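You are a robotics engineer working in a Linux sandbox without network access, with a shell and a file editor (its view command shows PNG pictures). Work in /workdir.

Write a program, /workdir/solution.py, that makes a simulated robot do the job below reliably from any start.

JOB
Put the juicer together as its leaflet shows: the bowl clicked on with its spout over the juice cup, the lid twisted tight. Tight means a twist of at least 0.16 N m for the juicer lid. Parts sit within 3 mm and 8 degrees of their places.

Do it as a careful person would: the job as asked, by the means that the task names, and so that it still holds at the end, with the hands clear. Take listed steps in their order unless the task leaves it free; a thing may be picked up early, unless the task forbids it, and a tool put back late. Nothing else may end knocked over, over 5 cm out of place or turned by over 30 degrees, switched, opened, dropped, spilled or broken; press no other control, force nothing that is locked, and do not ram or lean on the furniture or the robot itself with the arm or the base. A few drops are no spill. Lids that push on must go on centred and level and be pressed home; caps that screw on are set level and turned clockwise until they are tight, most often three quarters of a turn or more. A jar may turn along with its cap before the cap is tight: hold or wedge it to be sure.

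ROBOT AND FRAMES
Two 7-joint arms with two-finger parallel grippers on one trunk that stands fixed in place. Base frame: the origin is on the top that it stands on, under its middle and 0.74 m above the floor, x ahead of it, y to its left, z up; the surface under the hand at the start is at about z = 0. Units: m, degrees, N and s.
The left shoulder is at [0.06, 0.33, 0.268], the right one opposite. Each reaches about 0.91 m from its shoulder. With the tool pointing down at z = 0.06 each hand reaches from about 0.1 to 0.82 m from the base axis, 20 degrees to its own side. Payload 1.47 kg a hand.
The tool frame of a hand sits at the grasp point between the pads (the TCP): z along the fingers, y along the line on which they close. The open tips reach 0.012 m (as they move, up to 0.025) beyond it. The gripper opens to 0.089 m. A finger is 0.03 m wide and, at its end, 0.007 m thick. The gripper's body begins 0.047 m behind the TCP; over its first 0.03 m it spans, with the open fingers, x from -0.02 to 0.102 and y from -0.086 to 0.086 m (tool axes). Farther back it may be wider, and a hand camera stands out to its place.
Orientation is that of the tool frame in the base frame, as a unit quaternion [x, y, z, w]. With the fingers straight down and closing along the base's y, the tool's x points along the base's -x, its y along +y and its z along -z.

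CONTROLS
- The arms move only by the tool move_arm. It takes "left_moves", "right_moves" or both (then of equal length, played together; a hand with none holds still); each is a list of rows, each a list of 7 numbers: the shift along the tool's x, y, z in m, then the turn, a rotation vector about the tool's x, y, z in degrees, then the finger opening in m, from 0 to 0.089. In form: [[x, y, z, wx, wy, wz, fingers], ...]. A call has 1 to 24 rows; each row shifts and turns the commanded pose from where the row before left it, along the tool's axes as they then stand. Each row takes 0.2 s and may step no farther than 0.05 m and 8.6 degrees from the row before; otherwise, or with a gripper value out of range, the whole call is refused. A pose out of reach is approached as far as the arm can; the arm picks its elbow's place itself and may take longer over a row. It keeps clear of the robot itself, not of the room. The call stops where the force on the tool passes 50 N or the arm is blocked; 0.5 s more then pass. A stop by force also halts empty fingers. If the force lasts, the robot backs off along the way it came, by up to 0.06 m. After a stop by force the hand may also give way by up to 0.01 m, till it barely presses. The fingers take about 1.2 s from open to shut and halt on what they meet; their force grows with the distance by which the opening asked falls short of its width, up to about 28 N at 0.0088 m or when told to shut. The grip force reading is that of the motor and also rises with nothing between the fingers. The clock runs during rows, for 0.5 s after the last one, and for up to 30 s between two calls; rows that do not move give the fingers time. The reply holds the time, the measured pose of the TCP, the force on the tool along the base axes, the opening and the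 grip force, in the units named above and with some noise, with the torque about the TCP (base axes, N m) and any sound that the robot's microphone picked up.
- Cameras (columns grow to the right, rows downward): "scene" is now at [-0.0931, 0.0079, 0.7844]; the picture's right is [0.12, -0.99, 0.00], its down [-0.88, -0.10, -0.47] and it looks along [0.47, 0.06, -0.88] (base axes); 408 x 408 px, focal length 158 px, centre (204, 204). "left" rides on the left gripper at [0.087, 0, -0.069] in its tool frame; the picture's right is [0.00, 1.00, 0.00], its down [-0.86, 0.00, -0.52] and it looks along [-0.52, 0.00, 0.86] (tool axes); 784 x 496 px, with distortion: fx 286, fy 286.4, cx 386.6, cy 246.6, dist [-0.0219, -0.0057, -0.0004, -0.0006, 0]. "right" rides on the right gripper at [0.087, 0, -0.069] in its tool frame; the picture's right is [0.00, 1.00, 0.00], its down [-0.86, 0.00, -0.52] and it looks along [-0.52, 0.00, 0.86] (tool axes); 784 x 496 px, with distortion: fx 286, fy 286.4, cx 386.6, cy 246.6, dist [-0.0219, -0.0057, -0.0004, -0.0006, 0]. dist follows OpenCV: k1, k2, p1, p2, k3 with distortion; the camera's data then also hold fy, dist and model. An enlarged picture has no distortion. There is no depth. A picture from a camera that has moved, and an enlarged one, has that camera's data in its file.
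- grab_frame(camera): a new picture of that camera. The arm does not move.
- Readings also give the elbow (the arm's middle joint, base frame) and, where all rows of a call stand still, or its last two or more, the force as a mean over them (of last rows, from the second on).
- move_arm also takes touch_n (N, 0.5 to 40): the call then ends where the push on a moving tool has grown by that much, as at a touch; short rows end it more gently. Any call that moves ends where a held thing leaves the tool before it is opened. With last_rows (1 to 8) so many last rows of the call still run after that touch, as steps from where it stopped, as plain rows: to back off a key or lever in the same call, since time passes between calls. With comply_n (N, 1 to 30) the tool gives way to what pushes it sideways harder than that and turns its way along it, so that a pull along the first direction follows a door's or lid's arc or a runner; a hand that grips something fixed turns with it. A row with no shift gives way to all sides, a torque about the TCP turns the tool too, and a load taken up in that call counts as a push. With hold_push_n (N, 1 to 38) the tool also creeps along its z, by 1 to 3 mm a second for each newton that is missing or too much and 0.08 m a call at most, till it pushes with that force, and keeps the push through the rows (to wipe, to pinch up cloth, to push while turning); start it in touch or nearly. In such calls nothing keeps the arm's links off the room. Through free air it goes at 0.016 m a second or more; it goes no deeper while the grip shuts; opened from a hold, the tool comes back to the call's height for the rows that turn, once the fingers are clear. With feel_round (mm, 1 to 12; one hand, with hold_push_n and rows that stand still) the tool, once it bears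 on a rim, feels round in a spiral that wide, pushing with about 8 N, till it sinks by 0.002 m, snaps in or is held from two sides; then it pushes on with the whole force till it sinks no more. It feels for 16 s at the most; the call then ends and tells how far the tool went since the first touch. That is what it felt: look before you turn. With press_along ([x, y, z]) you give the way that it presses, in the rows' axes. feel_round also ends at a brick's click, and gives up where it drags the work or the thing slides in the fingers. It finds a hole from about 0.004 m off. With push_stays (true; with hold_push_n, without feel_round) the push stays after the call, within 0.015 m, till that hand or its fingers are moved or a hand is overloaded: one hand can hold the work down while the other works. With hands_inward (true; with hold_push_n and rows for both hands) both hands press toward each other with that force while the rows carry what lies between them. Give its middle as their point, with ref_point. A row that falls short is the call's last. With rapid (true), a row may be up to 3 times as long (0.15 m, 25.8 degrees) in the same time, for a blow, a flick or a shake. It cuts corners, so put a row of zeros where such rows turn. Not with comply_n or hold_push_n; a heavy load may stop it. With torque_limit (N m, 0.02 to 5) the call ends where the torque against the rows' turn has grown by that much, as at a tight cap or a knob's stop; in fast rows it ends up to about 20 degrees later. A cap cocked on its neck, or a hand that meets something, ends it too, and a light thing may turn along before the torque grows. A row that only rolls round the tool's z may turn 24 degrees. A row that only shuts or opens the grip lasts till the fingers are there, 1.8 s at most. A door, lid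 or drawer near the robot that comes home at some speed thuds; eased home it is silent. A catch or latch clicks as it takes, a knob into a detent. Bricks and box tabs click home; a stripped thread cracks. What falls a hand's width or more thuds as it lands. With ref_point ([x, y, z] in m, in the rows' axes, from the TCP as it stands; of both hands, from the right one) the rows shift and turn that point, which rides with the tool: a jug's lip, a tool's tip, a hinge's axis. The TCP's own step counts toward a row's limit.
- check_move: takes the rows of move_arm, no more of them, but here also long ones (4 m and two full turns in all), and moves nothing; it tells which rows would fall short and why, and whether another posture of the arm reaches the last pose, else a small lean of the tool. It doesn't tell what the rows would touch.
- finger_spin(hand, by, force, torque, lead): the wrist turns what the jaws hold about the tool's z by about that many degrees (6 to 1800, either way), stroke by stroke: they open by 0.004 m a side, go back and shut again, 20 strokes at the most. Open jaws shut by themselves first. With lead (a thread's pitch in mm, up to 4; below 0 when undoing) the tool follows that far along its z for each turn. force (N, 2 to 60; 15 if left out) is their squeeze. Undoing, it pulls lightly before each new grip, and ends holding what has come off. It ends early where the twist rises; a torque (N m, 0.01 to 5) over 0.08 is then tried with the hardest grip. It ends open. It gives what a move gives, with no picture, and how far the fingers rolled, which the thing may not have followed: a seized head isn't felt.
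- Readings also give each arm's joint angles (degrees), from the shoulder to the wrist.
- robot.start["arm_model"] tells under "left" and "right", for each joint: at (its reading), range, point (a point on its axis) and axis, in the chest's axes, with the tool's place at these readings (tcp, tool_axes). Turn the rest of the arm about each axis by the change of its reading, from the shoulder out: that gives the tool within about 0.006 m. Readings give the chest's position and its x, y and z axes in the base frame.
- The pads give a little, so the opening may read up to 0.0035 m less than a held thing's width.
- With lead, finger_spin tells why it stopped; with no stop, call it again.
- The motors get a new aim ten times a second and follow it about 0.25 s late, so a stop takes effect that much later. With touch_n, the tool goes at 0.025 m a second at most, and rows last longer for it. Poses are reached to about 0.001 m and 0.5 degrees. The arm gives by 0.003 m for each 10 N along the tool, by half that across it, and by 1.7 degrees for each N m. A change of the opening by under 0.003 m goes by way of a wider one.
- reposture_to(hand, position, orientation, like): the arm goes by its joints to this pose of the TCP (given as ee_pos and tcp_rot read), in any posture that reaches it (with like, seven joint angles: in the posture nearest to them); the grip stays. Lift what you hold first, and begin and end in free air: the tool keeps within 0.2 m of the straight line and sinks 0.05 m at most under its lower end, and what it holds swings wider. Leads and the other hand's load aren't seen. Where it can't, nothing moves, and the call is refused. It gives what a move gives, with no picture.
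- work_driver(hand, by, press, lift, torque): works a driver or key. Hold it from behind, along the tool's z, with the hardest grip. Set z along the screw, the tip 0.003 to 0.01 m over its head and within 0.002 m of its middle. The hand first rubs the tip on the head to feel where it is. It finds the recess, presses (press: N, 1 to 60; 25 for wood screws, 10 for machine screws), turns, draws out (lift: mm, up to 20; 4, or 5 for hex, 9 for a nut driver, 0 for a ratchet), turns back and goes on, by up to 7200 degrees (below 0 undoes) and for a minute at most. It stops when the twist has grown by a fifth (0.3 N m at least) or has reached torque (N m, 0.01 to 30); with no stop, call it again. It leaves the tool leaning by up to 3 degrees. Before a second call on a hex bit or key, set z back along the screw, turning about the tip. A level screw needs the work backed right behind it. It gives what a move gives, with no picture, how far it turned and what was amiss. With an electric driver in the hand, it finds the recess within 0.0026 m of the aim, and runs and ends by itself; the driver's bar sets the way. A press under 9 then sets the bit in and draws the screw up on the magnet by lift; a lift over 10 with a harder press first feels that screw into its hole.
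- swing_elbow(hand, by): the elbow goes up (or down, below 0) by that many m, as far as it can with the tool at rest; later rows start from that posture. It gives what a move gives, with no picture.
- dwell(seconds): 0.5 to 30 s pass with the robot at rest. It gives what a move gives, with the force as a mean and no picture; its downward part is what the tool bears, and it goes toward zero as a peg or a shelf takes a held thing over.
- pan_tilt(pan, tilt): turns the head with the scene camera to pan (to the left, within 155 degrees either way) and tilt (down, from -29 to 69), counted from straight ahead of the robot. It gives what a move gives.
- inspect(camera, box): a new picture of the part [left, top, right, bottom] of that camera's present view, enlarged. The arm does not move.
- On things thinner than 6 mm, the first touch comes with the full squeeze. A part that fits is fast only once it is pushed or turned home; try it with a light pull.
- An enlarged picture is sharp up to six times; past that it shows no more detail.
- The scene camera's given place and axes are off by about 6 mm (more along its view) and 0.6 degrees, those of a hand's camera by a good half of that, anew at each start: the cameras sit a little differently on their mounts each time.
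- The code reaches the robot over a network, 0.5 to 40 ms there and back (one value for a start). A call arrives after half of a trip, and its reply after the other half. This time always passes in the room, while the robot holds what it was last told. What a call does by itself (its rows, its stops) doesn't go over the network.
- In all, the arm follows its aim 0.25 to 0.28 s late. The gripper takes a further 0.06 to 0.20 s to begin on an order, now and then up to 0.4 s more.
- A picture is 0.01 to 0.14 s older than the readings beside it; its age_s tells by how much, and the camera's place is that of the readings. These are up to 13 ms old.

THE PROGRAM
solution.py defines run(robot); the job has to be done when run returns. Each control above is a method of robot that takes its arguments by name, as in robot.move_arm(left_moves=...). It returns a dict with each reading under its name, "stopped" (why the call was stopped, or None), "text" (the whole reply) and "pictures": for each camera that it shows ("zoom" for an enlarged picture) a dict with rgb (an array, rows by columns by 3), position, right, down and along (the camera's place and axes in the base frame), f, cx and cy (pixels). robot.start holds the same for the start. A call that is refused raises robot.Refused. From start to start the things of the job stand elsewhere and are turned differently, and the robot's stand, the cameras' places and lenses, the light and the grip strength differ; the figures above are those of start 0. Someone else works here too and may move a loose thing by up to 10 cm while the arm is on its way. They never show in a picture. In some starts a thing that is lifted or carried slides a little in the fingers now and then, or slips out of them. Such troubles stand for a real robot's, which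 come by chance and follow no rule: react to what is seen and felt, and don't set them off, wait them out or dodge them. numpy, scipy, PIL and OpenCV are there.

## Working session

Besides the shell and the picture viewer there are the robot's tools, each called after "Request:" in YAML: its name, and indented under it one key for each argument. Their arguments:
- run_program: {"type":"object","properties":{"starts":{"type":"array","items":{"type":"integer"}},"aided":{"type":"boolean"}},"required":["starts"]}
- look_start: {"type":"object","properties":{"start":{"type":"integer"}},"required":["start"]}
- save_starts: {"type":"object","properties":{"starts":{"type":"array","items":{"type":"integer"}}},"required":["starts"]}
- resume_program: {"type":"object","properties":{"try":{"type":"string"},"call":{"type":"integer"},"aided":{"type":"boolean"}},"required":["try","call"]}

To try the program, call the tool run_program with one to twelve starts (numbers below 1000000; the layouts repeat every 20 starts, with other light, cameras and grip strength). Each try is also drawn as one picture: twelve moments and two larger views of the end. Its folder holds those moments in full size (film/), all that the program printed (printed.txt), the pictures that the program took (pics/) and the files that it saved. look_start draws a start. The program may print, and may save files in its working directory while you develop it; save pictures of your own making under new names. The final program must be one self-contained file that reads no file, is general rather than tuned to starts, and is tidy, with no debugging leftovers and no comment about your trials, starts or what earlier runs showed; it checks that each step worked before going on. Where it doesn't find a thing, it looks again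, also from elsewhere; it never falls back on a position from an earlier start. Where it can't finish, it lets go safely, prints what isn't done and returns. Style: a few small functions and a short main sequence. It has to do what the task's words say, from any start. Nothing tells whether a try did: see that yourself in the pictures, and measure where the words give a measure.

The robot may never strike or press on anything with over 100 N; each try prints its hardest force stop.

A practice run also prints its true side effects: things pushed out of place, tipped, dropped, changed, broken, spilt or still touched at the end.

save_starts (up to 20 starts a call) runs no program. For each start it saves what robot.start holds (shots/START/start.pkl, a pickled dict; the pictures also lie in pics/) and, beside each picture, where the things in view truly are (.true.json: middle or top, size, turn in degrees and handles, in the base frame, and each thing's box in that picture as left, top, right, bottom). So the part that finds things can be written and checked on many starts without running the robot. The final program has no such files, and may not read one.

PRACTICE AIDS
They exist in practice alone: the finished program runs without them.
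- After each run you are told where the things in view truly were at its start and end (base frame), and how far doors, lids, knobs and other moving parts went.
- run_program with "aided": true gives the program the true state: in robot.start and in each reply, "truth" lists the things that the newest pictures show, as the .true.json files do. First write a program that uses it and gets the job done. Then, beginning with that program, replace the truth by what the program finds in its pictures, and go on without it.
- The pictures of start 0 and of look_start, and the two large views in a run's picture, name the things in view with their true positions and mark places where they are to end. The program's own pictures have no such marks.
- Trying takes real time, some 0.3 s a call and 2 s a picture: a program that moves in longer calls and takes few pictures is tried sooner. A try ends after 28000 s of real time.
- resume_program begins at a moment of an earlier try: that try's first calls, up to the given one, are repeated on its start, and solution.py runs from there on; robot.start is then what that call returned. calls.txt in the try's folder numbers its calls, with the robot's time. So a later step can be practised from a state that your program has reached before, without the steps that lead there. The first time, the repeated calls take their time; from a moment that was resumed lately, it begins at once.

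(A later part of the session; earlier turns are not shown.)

```bash
cd /workdir && cat src/c_vision.py src/d_find.py
```

```text
# ---------------------------------------------------------------- pictures

class View:
    """An enlarged picture with its camera, corrected for how the camera sits on its mount."""

    def __init__(self, picture, mount=np.zeros(6)):
        self.f = picture["f"]
        self.centre = np.array([picture["cx"], picture["cy"]]) - 0.5
        self.image = cv2.GaussianBlur(np.sqrt(picture["rgb"].astype("f4") / 255), (0, 0), 1.0)
        self.open = np.ones(self.image.shape[:2], "u1")
        axes = np.array([picture[name] for name in ("right", "down", "along")]).T
        self.nominal = pose_of(*picture["position"], Rotation.from_matrix(axes).as_rotvec())
        self.set_mount(mount)

    def set_mount(self, mount):
        self.camera = self.nominal @ pose_of(*mount[:3], mount[3:])
        self.eye = self.camera[:3, 3]

    def project(self, points):
        seen = (points - self.eye) @ self.camera[:3, :3]
        return self.centre + self.f * seen[..., :2] / np.maximum(seen[..., 2:], 0.01)

    def scale(self, points):
        """The length that one pixel covers at these points."""
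        return (points - self.eye) @ self.camera[:3, 2] / self.f

    def cover(self, points, margin=0.0):
        """Marks what lies within the outline of these points as hidden."""
        border = cv2.convexHull(np.clip(self.project(points), -1e4, 1e4).astype("i4"))
        cv2.fillConvexPoly(self.open, border, 0)
        cv2.polylines(self.open, [border], True, 0, 1 + int(2 * margin / max(1e-4, self.scale(points).mean())))

    def cells(self, pixels):
        """The rows and columns of the pixels, and whether they are in sight."""
        columns, rows = np.moveaxis(np.clip(pixels + 0.5, 0, np.array(self.open.shape[::-1]) - 1).astype(int), -1, 0)
        inside = (columns > 2) & (rows > 2) & (columns < self.open.shape[1] - 3) & (rows < self.open.shape[0] - 3)
        return rows, columns, inside & (self.open[rows, columns] > 0)

    @cached_property
    def tints(self):
        """For each colour of the things, how much each pixel and its neighbours look like it."""
        image = self.image ** 2 + 0.02
        warm, yellow = np.log(image[..., 0] / image[..., 1]), np.log(image[..., 1] / image[..., 2])
        dark = np.log(np.percentile(image.mean(-1), 90) / image.mean(-1))
        tints = {"green": ramp(warm, 0.05, -0.03) * ramp(yellow, 0.0, 0.08),
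                 "yellow": ramp(yellow, 0.15, 0.3) * ramp(warm - 0.22 * yellow, 0.12, 0.06) * ramp(warm, -0.05, 0.02),
                 "orange": ramp(warm, 0.3, 0.45) * ramp(yellow, 0.4, 0.7),
                 "brown": ramp(warm, 0.3, 0.45) * ramp(dark, 0.4, 0.9),
                 "dark": ramp(dark, 0.5, 1.1),
                 "white": ramp(dark, 0.7, 0.3) * ramp(yellow, 0.35, 0.2)}
        return {name: cv2.blur(cv2.dilate(tint, np.ones((3, 3))), (3, 3)) for name, tint in tints.items()}

    @cached_property
    def edge_distances(self):
        """For each of 8 directions, the distance in pixels to the nearest edge that runs that way."""
        dx, dy = (cv2.Sobel(self.image, -1, *order, scale=1000 / 8).astype("i2") for order in ((1, 0), (0, 1)))
        edges = cv2.Canny(dx, dy, 7, 14, L2gradient=True) > 0
        dx, dy = dx.astype("f4"), dy.astype("f4")
        runs = np.arctan2(-2 * (dx * dy).sum(-1), (dy * dy - dx * dx).sum(-1))
        return np.array([cv2.distanceTransform((~edges | (np.cos(runs - k * np.pi / 4) < 0.8)).astype("u1"), cv2.DIST_L2, 3)
                         for k in range(8)])

    def sample(self, pixels):
        return cv2.remap(self.image, pixels.astype("f4"), None, cv2.INTER_LINEAR, borderMode=cv2.BORDER_REPLICATE)


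def ring_points(count, radius, z, y=0.0, x=0.0):
    """Points along a level circle, each followed by its tangent."""
    angles = np.linspace(0, 2 * np.pi, max(3, int(count)), endpoint=False)
    c, s = np.cos(angles), np.sin(angles)
    return np.c_[x + radius * c, y + radius * s, z + 0 * c, -s, c, 0 * c]


def line_points(count, start, end):
    """Points along straight edges, each followed by its tangent."""
    count = max(1, int(count))
    along = (end - start)[..., None, :]
    points = start[..., None, :] + along * (np.arange(count)[:, None] + 0.5) / count
    return np.concatenate([points, 0 * points + unit(along)], -1)


def rod_edges(eyes, start, end, start_radius, end_radius):
    """The two edges that a round wall shows to each eye."""
    axis = unit(end - start)
    along = (eyes - start) @ axis[:, None]
    toward = eyes - start - along * axis
    radius = start_radius + (end_radius - start_radius) * along / np.linalg.norm(end - start)
    cosine = np.clip(radius / np.linalg.norm(toward, axis=-1, keepdims=True), -1, 1)
    for side in (1, -1):
        out = cosine * unit(toward) + side * np.sqrt(1 - cosine ** 2) * np.cross(axis, unit(toward))
        yield start + start_radius * out, end + end_radius * out


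def hidden(points, eyes, tubes):
    """Which points a part's own tubes hide from each eye; all in the part's frame."""
    (x, y, z), (dx, dy, dz) = np.moveaxis(points, -1, 0), np.moveaxis(eyes[..., None, :] - points + 1e-9, -1, 0)
    a, b, c = dx * dx + dy * dy, x * dx + y * dy, x * x + y * y
    behind = np.zeros(dx.shape, bool)
    for outer, inner, bottom, top in tubes:
        ends = np.clip([(bottom - z) / dz, (top - z) / dz], 0, 1)
        t = np.array([np.clip(-b / a, ends.min(0), ends.max(0)), *ends])
        squares = (a * t + 2 * b) * t + c
        behind |= (squares[0] < (outer - 0.0003) ** 2) & (squares.max(0) > (inner + 0.0003) ** 2) & (abs(t[1] - t[2]) > 1e-3)
    return behind


def outline(shape, eyes, spacing, count=0):
    """For each eye, a shape's edge points with their tangents, and which of them can be seen."""
    edges = [ring_points(count or max(0.024, 2 * np.pi * ring[0]) / spacing + 3, *ring) for ring in shape.rings]
    for start, end in np.reshape(shape.lines, (-1, 2, 3)):
        edges.append(line_points(np.linalg.norm(end - start) / spacing, start, end))
    for start, end, *radii in shape.rods:
        start, end = np.array([start, end])
        edges += [line_points(np.linalg.norm(end - start) / spacing, *edge) for edge in rod_edges(eyes, start, end, *radii)]
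    edges = np.concatenate([np.broadcast_to(some, eyes.shape[:-1] + some.shape[-2:]) for some in edges], -2)
    return edges, ~hidden(edges[..., :3], eyes, shape.tubes)


def match(view, shape, pose, reach):
    """Pairs the shape's edge points with edges of the picture within reach of them."""
    edges, seen = outline(shape, apply(inv(pose), view.eye[None])[0], 0.003)
    points = apply(pose, edges[:, :3])
    pixels = view.project(points)
    keep = seen & view.cells(pixels)[2]
    if keep.sum() < 10:
        return np.zeros((0, 9))
    edges, points, pixels = edges[keep], points[keep], pixels[keep]
    normals = (view.project(points + 1e-4 * edges[:, 3:] @ pose[:3, :3].T) - pixels)[:, ::-1] * [1, -1]
    normals /= np.linalg.norm(normals, axis=1, keepdims=True)
    scale = view.scale(points)
    width = max(2.0, reach / np.median(scale))
    offsets = span(np.ceil(width) + 1, 0.5)
    profiles = view.sample(pixels[:, None] + offsets[:, None] * normals[:, None])
    slopes = np.linalg.norm(profiles[:, 2:] - profiles[:, :-2], axis=-1)
    before, here, after, offsets = slopes[:, :-2], slopes[:, 1:-1], slopes[:, 2:], offsets[2:-2]
    peaks = here * (here >= after) * (here > before) * np.exp(-(offsets / width) ** 2)
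    best = np.arange(len(peaks)), peaks.argmax(1)
    shift = offsets[best[1]] + 0.25 * (before - after)[best] / np.minimum((before - 2 * here + after)[best], -1e-9)
    shift = np.where(peaks[best] > 0.004, shift, 1e3)
    return np.c_[edges[:, :3], pixels + shift[:, None] * normals, normals * scale[:, None], here[best], scale]


def pivot(pose, height):
    """A level frame at a point this far up a part's axis."""
    return pose_of(*(pose[..., :3, 3] + height * pose[..., :3, 2]).T)


def nudged(pose, change, frame):
    """The pose shifted by change[:3] and turned by change[3:6] in this frame."""
    return frame @ pose_of(*change.T[:3], change[..., 3:6]) @ inv(frame) @ pose


def misfits(view, pose, pairs):
    return ((view.project(apply(pose, pairs[:, :3])) - pairs[:, 3:5]) * pairs[:, 5:7]).sum(1)


def in_place(shape, view, pose):
    """Which of the shape's edge points have an edge of the picture right by them."""
    return abs(misfits(view, pose, match(view, shape, pose, 0.0008))) < 0.0005


def descend(residuals, x, spread, scale):
    """A few robust Gauss-Newton steps; spread is how far from zero each unknown is expected to be."""
    for _ in range(4):
        now = residuals(x)
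        slopes = np.transpose([(residuals(x + step) - now) / 1e-6 for step in 1e-6 * np.eye(len(x))])
        weighted = slopes.T / (1 + (now / scale) ** 2) / 0.001 ** 2
        x = x - np.linalg.solve(weighted @ slopes + np.diag(spread ** -2.0), weighted @ now + x / spread ** 2)
    return x


def fit(shape, view, pose, spread, frame=None):
    """Refines a pose by the edges in a view; also gives the share of the edges that were found in place."""
    change, frame = np.zeros(6), pivot(pose, shape.height) if frame is None else frame
    for reach in (0.0015, 0.0015, 0.001, 0.0008):
        pairs = match(view, shape, nudged(pose, change, frame), reach)
        change = descend(lambda x: misfits(view, nudged(pose, x, frame), pairs), change, np.array(spread), 0.3 * reach)
    pose = nudged(pose, change, frame)
    return pose, (abs(misfits(view, pose, pairs)) < 0.0005).sum() / (len(pairs) + 10)


def contrast(view, poses, dark, light):
    """For each pose, how much darker the edge points of one shape show than those of the other."""
    eyes, levels, in_sight = apply(inv(poses), view.eye[None])[:, 0], [], True
    for shape in (dark, light):
        edges, seen = outline(shape, eyes, 0.002, 48)
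        pixels = view.project(apply(poses, edges[..., :3]))
        levels.append(view.sample(pixels).mean(-1) + 0.05)
        in_sight = in_sight & seen & view.cells(pixels)[2]
    return (np.clip(np.log(levels[1] / levels[0]), -0.3, 0.3) * in_sight).sum(1) / (in_sight.sum(1) + 10)


# ---------------------------------------------------------------- finding things

TABLE = (0.29, 0.08), (0.35, 0.66)      # middle and half size of the area that is searched
SURE_SCORE, FAIR_SCORE, LEAST_SCORE, LEAST_SHARE = 0.5, 0.43, 0.35, 0.5
COARSE, FINE = (0.006, 0.002), (0.004, 0.0012)          # first and last tolerance of a search
FLAT, TUMBLED = (1, 1, 0.15, 0, 0, 1), (1,) * 6
STANDING = (0.007, 0.007, 0.002, 1e-4, 1e-4, 0.1)       # how far a thing may be off: three shifts, three turns
ASKEW = (0.007, 0.007, 0.003, 0.05, 0.05, 0.1)
GRIPPED = (0.004, 1e-4, 0.005, 0.001, 0.15, 0.001)
PINCHED = (0.004, 0.0005, 0.005, 0.025, 0.15, 0.05)
GUIDING = (0.004, 0.004, 0.001, 0.003, 0.003, 0.02)
SEATED = (0.002, 0.002, 0.003, 0.08, 0.08, 0.05)


def tint_score(shape, views, poses, occlude):
    """For each pose, the share of the shape's marks that show their colour, less where it shows all round too."""
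    points = np.vstack([ring_points(3 + 100 * ring[0], *ring)[:, :3] for _, *ring in shape.marks])
    middles = apply(poses, np.array([[0, 0, shape.height / 2]]))
    halo = ring_points(10, np.hypot(shape.height / 2, abs(points[:, :2]).max()) + 0.012, 0)[:, :3]
    shown, count = 0.0, 0.3 * len(points)
    for view in views:
        tint = view.tints[shape.marks[0][0]]
        rows, columns, seen = view.cells(view.project(middles + halo @ view.camera[:3, :3].T))
        around = (tint[rows, columns] * seen).mean(1, keepdims=True)
        rows, columns, seen = view.cells(view.project(apply(poses, points)))
        if occlude:
            seen &= ~hidden(points, apply(inv(poses), view.eye[None])[:, 0], shape.tubes)
        shown, count = shown + (tint[rows, columns] * (1 - around) * seen).sum(1), count + seen.sum(1)
    return 1.2 * shown / count


def edge_score(shape, view, poses, tolerance):
    """For each pose, the share of the shape's edges that lie near such an edge of the picture, clutter aside."""
    edges, seen = outline(shape, apply(inv(poses), view.eye[None])[:, 0], shape.height / 5)
    points = apply(poses, edges[..., :3])
    pixels = view.project(points)
    ahead = view.project(apply(poses, edges[..., :3] + 1e-4 * edges[..., 3:])) - pixels
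    runs = np.round(np.arctan2(ahead[..., 1], ahead[..., 0]) * 8 / np.pi).astype(int)
    rows, columns, inside = view.cells(pixels)
    along, across = (1 / (1 + (view.edge_distances[(runs + k) % 8, rows, columns] * view.scale(points) / tolerance) ** 2)
                     for k in (0, 4))
    seen, count = seen & inside, seen.sum(1)
    return np.maximum(0, ((along - 0.6 * across) * seen).sum(1)) / (0.55 * seen.sum(1) + 0.45 * count + 1)


def score(shape, views, poses, tolerance=0.002):
    """How well each pose explains the views: about 0.6 where a thing shows clearly."""
    edges = np.linalg.norm([edge_score(shape, view, poses, tolerance) for view in views], 3, axis=0)
    return edges * (0.1 + tint_score(shape, views, poses, True))


def jittered(shape, poses, sizes, frame=None):
    """The poses shifted and turned at random by about these six sizes, some also spun about their axis."""
    spins = RANDOM.uniform(-np.pi, np.pi, len(poses)) * RANDOM.choice([0, 0.03, 1], len(poses)) * bool(shape.rings)
    frame = pivot(poses, shape.height / 2) if frame is None else frame
    return nudged(poses, RANDOM.normal(size=(len(poses), 6)) * sizes, frame) @ spin(spins)


def leading(poses, values, count, cell):
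    """The poses of highest value, no two of them in the same cell."""
    poses = poses[np.argsort(-values)]
    _, firsts = np.unique(np.round(poses[:, :3, 3] / cell) @ [1e8, 1e4, 1], return_index=True)
    return poses[np.sort(firsts)[:count]]


def search(shape, views, poses, free, tolerances=COARSE, frame=None):
    """The best pose near the given ones, and its score; free weighs the shifts and turns that are tried."""
    if len(poses) > 5000:
        poses = leading(poses, tint_score(shape, views, poses, False), 3000, 0.008)
    for tolerance, keep in zip(np.geomspace(*tolerances, 8), (150, 90, 50, 30, 20, 12, 8, 5)):
        best = leading(poses, score(shape, views, poses, tolerance), keep, 0.5 * tolerance)
        sizes = 0.5 * tolerance * np.multiply(free, [1, 1, 1, *[2 / shape.height] * 3])
        poses = np.concatenate([best, jittered(shape, np.repeat(best, 3 + 200 // keep, 0), sizes, frame)])
    scores = score(shape, views, poses, tolerances[1])
    return poses[scores.argmax()], scores.max()


def aligned(pose, like):
    """A pose, spun about its axis to be nearest to another."""
    return pose @ spin(-yaw_of(inv(like) @ pose))


def measure(name, shape, view, expected, spread, frame=None):
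    """A part's pose in a close view, and the share of its edges in place; spread tells how it may have moved."""
    free, starts = np.minimum(1, np.divide(spread, [0.002] * 3 + [0.05] * 3)), [expected]
    for wide, tolerance in ((0.5, 0.0015), (2, 0.004)):
        seeds = jittered(shape, np.tile(expected, (1000, 1, 1)), np.multiply(spread, wide), frame)
        found, _ = search(shape, [view], seeds, free, (tolerance, 0.0008), frame)
        starts.append(found if name == BASE else aligned(found, expected))
    fits = [fit(shape, view, start, spread, frame) for start in starts]
    pose, share = max(fits, key=lambda found: found[1] + 0.02 * (found is fits[0]))
    return headed(view, pose, 25 * DEG) if name == BOWL else pose, share


def headed(view, pose, reach):
    """The bowl's pose, spun by up to this angle to where its dark spout and handle stand out best."""
    poses = pose @ spin(span(reach, 0.25 * DEG))
    within, beside = (Shape(0, [], [], [], [(*ends, radius + more, radius + more) for *ends, radius in FITTINGS])
                      for more in (-0.0015, 0.0015))
    return poses[contrast(view, poses, within, beside).argmax()]


def right_way_round(shape, view, pose):
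    """The pose, or the one with the ends swapped where that has clearly more edges in place."""
    swapped, _ = fit(shape, view, pose @ pose_of(z=shape.height) @ DOWN, ASKEW)
    votes = [np.where(in_place(shape, view, one), 1, -2.5).sum() for one in (pose, swapped)]
    return swapped if votes[1] > votes[0] + 5 else pose


def cage_is_empty(view, seat):
    """Whether the orange inside of the cage's rim shows, which the sieve would hide."""
    points = ring_points(60, 0.0445, 0.069)[:, :3]
    rows, columns, seen = view.cells(view.project(apply(seat, points)))
    seen &= ~hidden(points, apply(inv(seat), view.eye[None])[0], SHAPES[CAGE].tubes)
    return (view.tints["orange"][rows, columns] * seen).sum() > 0.72 * seen.sum()


def leaning_sieve(view, seat):
    """The sieve's pose in the cage, where its mesh stands out best from its dark bands; its foot may be off centre."""
    sieve = SHAPES[SIEVE]
    bands = replace(sieve, rods=(), rings=[(0.0415, 0.078), (0.04, 0.0715), (0.026, 0.007)])
    mesh = replace(sieve, rods=(), rings=[(0.0385, 0.078), (0.0395, 0.0665), (0.027, 0.012)])
    poses, top = np.tile(seat, (3000, 1, 1)), pivot(seat, sieve.height)
    for shift, tilt in ((0.001, 0.13), (0.0007, 0.02), (0.0004, 0.01)):
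        poses = nudged(poses, RANDOM.normal(size=(len(poses), 6)) * [shift, shift, 0, tilt, tilt, 0], top)
        poses = raised(poses, seat[2, 3] - apply(poses, hull(SIEVE))[..., 2].min(-1))
        poses = np.repeat(poses[np.argsort(-contrast(view, poses, bands, mesh))[:30]], 20, 0)
    return poses[0]


def resting(name, tilt):
    """The poses, spun about its axis, of a part that rests on the table over the origin with this tilt."""
    poses = lean(tilt) @ pose_of(z=-SHAPES[name].height / 2) @ TURNS
    return raised(poses, -apply(poses, hull(name))[..., 2].min(-1))


def strewn(stances, middle, reach, count):
    """Random poses in these stances within reach (x, y) of the middle, with any heading."""
    x, y, heading = RANDOM.uniform(-1, 1, (3, count))
    return pose_of(middle[0] + reach[0] * x, middle[1] + reach[1] * y) @ spin(np.pi * heading) @ np.resize(stances, (count, 4, 4))


def search_around(name, views, pose, tolerances):
    """The best pose and score of a thing that is about there, in about that stance."""
    shape = SHAPES[name]
    return search(shape, views, jittered(shape, np.tile(pose, (300, 1, 1)), 0.004 * np.array(FLAT)), FLAT, tolerances)


def search_table(name, views, area, tolerances):
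    """For each stance of a part, the likeliest first: its best pose in an area, and the score less a toll for being unlikely."""
    steepest = 100 * DEG if name in (CUP, BOWL, CAGE) else np.pi
    count = int(np.clip(4e5 * np.prod(area[1]), 2000, 50000))
    for tilts, toll in (([0.0], 0.0), ([SHAPES[name].lying], 0.02), ([steepest], 0.04), (np.linspace(0, steepest, 40), 0.1)):
        poses = strewn(raised(np.array([resting(name, tilt) for tilt in tilts]), 0.002), *area, count)
        pose, value = search(SHAPES[name], views, poses, TUMBLED if len(tilts) > 1 else FLAT, tolerances)
        yield pose, value - toll


def find_leaflet(views):
    """The leaflet's pose and score: roughly by all views, then by those from the hands, which are truer."""
    shape, free = SHAPES[LEAFLET], np.array([1, 1, 0, 0, 0, 0.5])
    x, y, heading = RANDOM.uniform(-1, 1, (3, 4000))
    pose, _ = search(shape, views, pose_of(0.52 + 0.15 * x, 0.1 + 0.25 * y) @ spin(0.15 * heading), free)
    return search(shape, views[1:], jittered(shape, np.tile(pose, (500, 1, 1)), 0.008 * free), free)


def reconcile(views, poses):
    """The camera's mount and the base's pose that suit all views, in each of which the base was found."""
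    shape = SHAPES[BASE]
    start = upright(poses[score(shape, views, np.array(poses), 0.004).argmax()])
    headings = yaw_of(start) + span(3 * DEG, 0.2 * DEG)
    heading = max(headings, key=lambda heading: sum(in_place(shape, view, facing(pose, heading)).sum() for view, pose in zip(views, poses)))
    start, *poses = [facing(pose, heading) for pose in (start, *poses)]
    spread = np.array([0.02, 0.02, 1e-6, 1e-6, 1e-6, 0.1] + [0.004] * 3 + [0.4 * DEG] * 3)
    x = np.zeros(12)
    for scale in (0.004, 0.0005, 0.0003, 0.0003):
        pairs = [match(view, shape, pose, 0.001) for view, pose in zip(views, poses)]

        def residuals(x):
            for view in views:
                view.set_mount(x[6:])
            return np.concatenate([misfits(view, nudged(start, x, pivot(start, 0)), some) for view, some in zip(views, pairs)])

        x = descend(residuals, x, spread, scale)
        poses = [nudged(start, x, pivot(start, 0))] * len(views)
    return x[6:], poses[0], np.mean(abs(residuals(x)) < 0.0005)


def calibrate(views, poses):
    """Like reconcile, but finds the base anew in each view as the mount gets better known."""
    results = []
    for _ in range(3):
        results.append(reconcile(views, poses))
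        mount, pose, share = max(results, key=lambda result: result[2])
        for view in views:
            view.set_mount(mount)
        poses = [measure(BASE, SHAPES[BASE], view, pose, STANDING)[0] for view in views]
    return mount, pose, share
```

```bash
cd /workdir && cat src/e_arm.py
```

```text
# ---------------------------------------------------------------- keeping clear

SHOULDERS = {"left": np.array([0.06, 0.33, 0.268]), "right": np.array([0.06, -0.33, 0.268])}
ROBOT_POSTS = [(0.06, 0.33, 0.065, 1.0), (0.06, -0.33, 0.065, 1.0), (0.0, 0.0, 0.07, 1.0)]
UNSEEN_HEIGHT = 0.13    # taken for whatever stands beyond the outermost things


def tip_reach(opening):
    """How far the finger tips stand out beyond the TCP."""
    return np.interp(opening, [0, 0.02, 0.045, 0.06, 0.07, 0.08, 0.089],
                     [0.0245, 0.025, 0.0235, 0.021, 0.0185, 0.0155, 0.012])


def finger_points(opening, side):
    tip, pad = tip_reach(opening), opening / 2
    profile = [(pad, tip), (pad + 0.0065, tip), (pad + 0.013, tip - 0.01), (pad + 0.022, -0.018),
               (0.045 + 0.45 * opening, -0.04), (pad, tip - 0.04)]
    return np.array([(x, side * y, z) for y, z in profile for x in (-0.015, 0, 0.015)])


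def hand_points(opening):
    """Points on the outside of fingers, body, camera and wrist, in the tool frame."""
    body = grid([-0.03, 0, 0.035], [-0.053, 0, 0.053], [-0.047, -0.1])
    camera = grid([0.05, 0.07, 0.107], [-0.02, 0, 0.02], [-0.056, -0.1])
    box = grid([-0.058], [-0.02, 0, 0.02], [-0.083, -0.125])
    wrist = grid([-0.045, 0, 0.045], [-0.045, 0, 0.045], [-0.17, -0.25])
    return np.vstack([finger_points(opening, 1), finger_points(opening, -1), body, camera, box, wrist])


def posts(name, pose):
    """Rows (x, y, radius, top) of upright cylinders that cover a thing."""
    tilt = tilt_of(pose)
    rows = []
    for x, y, radius, top in SHAPES[name].bulk:
        for z in (top,) if tilt < 0.2 else (0.2 * top, 0.8 * top):
            place = apply(pose, np.array([[x, y, z]]))[0]
            rows.append((*place[:2], radius, place[2] + radius * np.sin(tilt) + (tilt >= 0.2) * 0.2 * top * abs(np.cos(tilt))))
    return rows


class Room:
    """What a hand has to keep clear of, as upright obstacles that each have a height."""

    def __init__(self, things, sides):
        self.posts = np.array(ROBOT_POSTS + [row for name, pose in things.items() for row in posts(name, pose)])
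        self.card, self.sides = things.get(LEAFLET, pose_of(x=2.0)), sides
        self.stairs = np.arange(8) / 8
        self.tops = np.r_[self.posts[:, 3], CARD_HEIGHT * (self.stairs + 1 / 8), UNSEEN_HEIGHT]

    def beside(self, points):
        """How far each point is beside each obstacle: the things, the leaflet's slope, the unseen sides."""
        x, y = points[..., :1], points[..., 1:2]
        things = np.hypot(x - self.posts[:, 0], y - self.posts[:, 1]) - self.posts[:, 2]
        on_card = apply(inv(self.card), points)
        card = np.maximum(CARD_FRONT + (CARD_RIDGE - CARD_FRONT) * self.stairs - on_card[..., :1],
                          abs(on_card[..., 1:2]) - CARD_SIDE - 0.005)
        return np.concatenate([things, card, np.minimum(y - self.sides[0], self.sides[1] - y)], -1)

    def before_wall(self, points):
        """For each set of points, how far it keeps from the wall that the leaflet stands at."""
        return CARD_BACK - apply(inv(self.card), points)[..., 0].max(-1)

    def clearance(self, points):
        """For each set of points, its least distance from the things; table and wall count fivefold."""
        return np.minimum(np.maximum(self.beside(points), points[..., 2:] - self.tops).min((-1, -2)),
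                          5 * np.minimum(points[..., 2].min(-1) - 0.006, self.before_wall(points)))

    def lowest(self, way, points, floor, margins):
        """For each pose at height 0, how far up it has to go to pass over all that comes within the margin."""
        points = apply(way, points)
        below = np.where(self.beside(points) < margins[:, None, None], self.tops + 0.026, floor).max(-1)
        return (np.maximum(below, floor) - points[..., 2]).max(-1)


# ---------------------------------------------------------------- the arms

CAMERA = pose_of(0.087, 0, -0.069) @ lean(-31.15 * DEG) @ spin(90 * DEG)
WRIST_RANGE, WRIST_LENGTH = 130 * DEG, 0.247
CRUISE_HEIGHT = 0.42
GIVE = 0.00012      # how far the hand yields for each N of a push from the side


def rows_along(way, opening):
    return [[*map(float, (*step[:3, 3], *turn_of(step) / DEG, opening))] for step in inv(way[:-1]) @ way[1:]]


def evenly(way, step):
    """Poses along a way that lie at most one step and 7 degrees apart."""
    turns = Rotation.from_matrix(way[:, :3, :3])
    sizes = np.maximum(gap(way[:-1], way[1:]) / step, (turns[:-1].inv() * turns[1:]).magnitude() / (7 * DEG))
    along = np.r_[0, np.cumsum(sizes + 1e-6)]
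    marks = np.linspace(0, along[-1], int(along[-1]) + 2)
    return pose_of(*(np.interp(marks, along, way[:, i, 3]) for i in range(3)), Slerp(along, turns)(marks).as_rotvec())


class Arm:
    """One arm with its gripper and camera."""

    def __init__(self, robot, side, sounds):
        self.robot, self.side, self.shoulder, self.sounds = robot, side, SHOULDERS[side], sounds
        self.reply = robot.start
        self.opening = min(0.089, self.read("grip_width"))
        self.aim, self.mount = self.pose, np.zeros(6)
        self.load = self.site = self.grip = None    # the part in the hand, where it is held, the tool in its frame

    def call(self, control, **arguments):
        reply = getattr(self.robot, control)(**arguments)
        self.sounds.append(str(reply.get("heard")))
        return reply

    def read(self, name):
        return self.reply[f"{self.side}_{name}"]

    @property
    def pose(self):
        return pose_of(*self.read("ee_pos"), Rotation.from_quat(self.read("tcp_rot")).as_rotvec())

    @property
    def load_pose(self):
        return self.pose @ inv(self.grip)

    @property
    def points(self):
        """Points on the outside of the hand and of what it holds, in the tool frame."""
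        load = [apply(inv(self.grip), hull(self.load))] if self.load else []
        return np.vstack([hand_points(max(self.opening, self.read("grip_width"))), *load])

    def forearm(self, poses):
        """For each tool pose, points under the forearm near the wrist."""
        roots = backed(poses, WRIST_LENGTH)[:, None, :3, 3]
        sag = 0.04 + 0.1 * np.sin(tilt_of(poses))
        points = roots + np.array([[0.05], [0.2]]) * (self.shoulder - roots) - np.outer(sag, [0, 0, 1])[:, None]
        return (points[:, None] + grid(*[[-0.03, 0.03]] * 2, [0])[:, None]).reshape(len(poses), -1, 3)

    def holds(self):
        return 0.4 * self.site.width < self.read("grip_width") < self.site.width + 0.008

    def wrist(self, poses):
        """The wrist's turn from the middle of its range, where the camera points away from the shoulder."""
        out = poses[..., :2, 3] - self.shoulder[:2]
        return wrap(yaw_of(poses @ DOWN) - np.arctan2(out[..., 1], out[..., 0]) - np.pi)

    def reaches(self, poses):
        root = backed(poses, WRIST_LENGTH)[..., :3, 3] - self.shoulder
        out = np.hypot(root[..., 0], root[..., 1]) - 0.076
        stretch = np.hypot(out, root[..., 2])
        return ((out > 0.06) & (stretch > 0.125) & (stretch < 0.62) & (abs(self.wrist(poses)) < WRIST_RANGE)
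                & (poses[..., 2, 2] < -np.cos(70 * DEG)))

    def confirms(self, *goals):
        """Asks the robot whether the arm gets to these poses, one after the other."""
        way = [self.pose]
        for goal in goals:
            between = self.sweep(way[-1], goal, (0, 0))[7::8]
            between[:, 2, 3] = np.linspace(way[-1][2, 3], goal[2, 3], len(between) + 1)[1:]
            way += list(between)
        return "short" not in self.call("check_move", **{f"{self.side}_moves": rows_along(np.array(way), 0.04)})["text"]

    def send(self, way, **options):
        """Runs one call along the way and keeps track of the commanded pose; tells why it stopped, or None."""
        self.reply = self.call("move_arm", **{f"{self.side}_moves": rows_along(way, self.opening)}, **options)
        error = inv(way[-1]) @ self.pose
        shift, turn = error[:3, 3], turn_of(error)
        astray = self.reply["stopped"] or "hold_push_n" in options or np.linalg.norm([*shift, *0.1 * turn]) > 0.003
        self.aim = self.pose if astray else way[-1] @ pose_of(*0.3 * shift, 0.3 * turn)
        if self.load and not self.holds():
            name, self.load = self.load, None
            raise Mishap(f"the {name} has left the fingers")
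        return self.reply["stopped"]

    def move(self, *way, step=0.04, **options):
        """Moves through the poses; tells why it stopped, or None."""
        stop = None
        while len(way) and not stop:
            way = evenly(np.array([self.aim, *way]), step)
            stop, way = self.send(way[:25], **options), way[25:]
        return stop

    def press(self, force, goal=None):
        """Bears straight down with this force, on the spot or on the way to a pose, yielding to a push from the side."""
        goal = pose_of(*GIVE * np.array(self.read("force")[:2])) @ (self.aim if goal is None else goal)
        way = evenly(np.array([self.aim, goal]), 0.01)
        way = np.array([*way, *[goal] * (4 * (len(way) < 3))])
        self.send(way, hold_push_n=force, press_along=[float(value) for value in -self.aim[2, :3]])

    def fingers(self, opening):
        self.opening = opening
        self.send(np.array([self.aim] * 2))

    def let_go(self):
        """Opens the fingers a little, without flinging the part, and draws them back."""
        self.load = None
        for opening in (self.site.width + 0.006, self.site.width + 0.016):
            if opening > self.opening:
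                self.fingers(opening)
        self.move(backed(self.aim, 0.06), step=0.02)

    def lift_elbow(self):
        """Swings the elbow back up where it has drifted off to the side."""
        out, elbow = self.pose[:2, 3] - self.shoulder[:2], self.read("elbow") - self.shoulder
        if abs(out[0] * elbow[1] - out[1] * elbow[0]) > 0.08 * np.linalg.norm(out) and self.pose[2, 2] < -0.9:
            with suppress(self.robot.Refused):
                self.reply = self.call("swing_elbow", hand=self.side, by=0.3)

    def sweep(self, start, goal, bends):
        """Poses at height 0 from start to goal, bent sideways, round the shoulder and within the wrist's range."""
        ends = np.array([start, goal])
        out = ends[:, :2, 3] - self.shoulder[:2]
        wrists = self.wrist(ends)
        leans = [turn_of(end) for end in inv(spin(yaw_of(ends @ DOWN)) @ DOWN) @ ends]
        ahead, t = out[1] - out[0], np.linspace(0, 1, 40)[:, None]
        at = out[0] + t * ahead + (bends[0] * np.sin(np.pi * t) + bends[1] * np.sin(2 * np.pi * t)) * ahead[::-1] * [-1, 1]
        at *= np.maximum(1, min(0.22, *np.linalg.norm(out, axis=1)) / np.linalg.norm(at, axis=1, keepdims=True))
        yaws = np.arctan2(at[:, 1], at[:, 0]) + np.pi + np.linspace(*wrists, len(t))
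        return pose_of(*(at + self.shoulder[:2]).T) @ spin(yaws) @ DOWN @ pose_of(turn=np.linspace(*leans, len(t)))

    def route(self, goal, room, bends):
        """A way to the goal that is no higher than it has to be with a load, and well up without one."""
        way, points = self.sweep(self.pose, goal, bends), self.points
        gone = np.r_[0, np.cumsum(gap(way[:-1], way[1:]))]
        margins = np.minimum(0.02, 0.004 + 0.3 * np.minimum(gone, gone[-1] - gone))
        way[:, 0, 3] -= np.maximum(0, margins - room.before_wall(apply(way, points)))
        heights = maximum_filter1d(room.lowest(way, points, 0.028 if self.load else UNSEEN_HEIGHT, margins), 3)
        if not self.load:
            heights = np.maximum(heights, np.linspace(self.pose[2, 3], goal[2, 3], len(way)))
        heights = np.minimum(heights, CRUISE_HEIGHT)
        heights[:2], heights[-3:] = np.maximum(heights[:2], self.pose[2, 3]), np.maximum(heights[-3:], goal[2, 3])
        way[:, 2, 3] = heights
        drop = apply(way, points)[..., 2].min(-1)
        return way, (drop[1:] * np.diff(gone)).sum() + 0.03 * abs(np.diff(heights)).sum() + 0.01 * (~self.reaches(way)).sum()

    def travel(self, goal, room):
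        """Goes to the goal past all things."""
        bends = grid(span(0.4, 0.1), span(0.1, 0.1)) if self.load else [(0, 0)]
        way, _ = min((self.route(goal, room, bend) for bend in bends), key=lambda route: route[1])
        step = 0.025 if self.load else 0.04
        stop = (gap(self.pose, way[0]) > 0.005 and self.move(way[0], step=step)) or self.move(*way[1:], step=step)
        if not stop:
            self.lift_elbow()
            stop = gap(self.pose, goal) > 0.004 and self.move(goal, step=step)
        if stop or gap(self.pose, goal) > 0.012:
            raise Mishap(f"the {self.side} hand did not get through")

    def look(self, points, margin=0.0):
        """An enlarged picture of these points, in which the fingers count as hiding what lies behind them."""
        points = (points[:, None] + grid(*[[-margin, margin]] * 2, [0])).reshape(-1, 3)
        seen = apply(inv(self.pose @ CAMERA), points)
        pixels = np.array([386.6, 246.6]) + 286 * seen[:, :2] / np.maximum(seen[:, 2:], 0.02)
        size = np.array([784, 496])
        low, high = np.clip(pixels.min(0), 0, size), np.clip(pixels.max(0), 0, size)
        extent = size * np.clip(((high - low) / size).max(), 1 / 6, 1)
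        corner = np.clip((low + high - extent) / 2, 0, size - extent)
        return self.picture([int(value) for value in (*corner, *corner + extent)])

    def picture(self, box):
        view = View(self.call("inspect", camera=self.side, box=box)["pictures"]["zoom"], self.mount)
        for side in (1, -1):
            view.cover(apply(self.pose, finger_points(self.read("grip_width"), side)))
        return view
```

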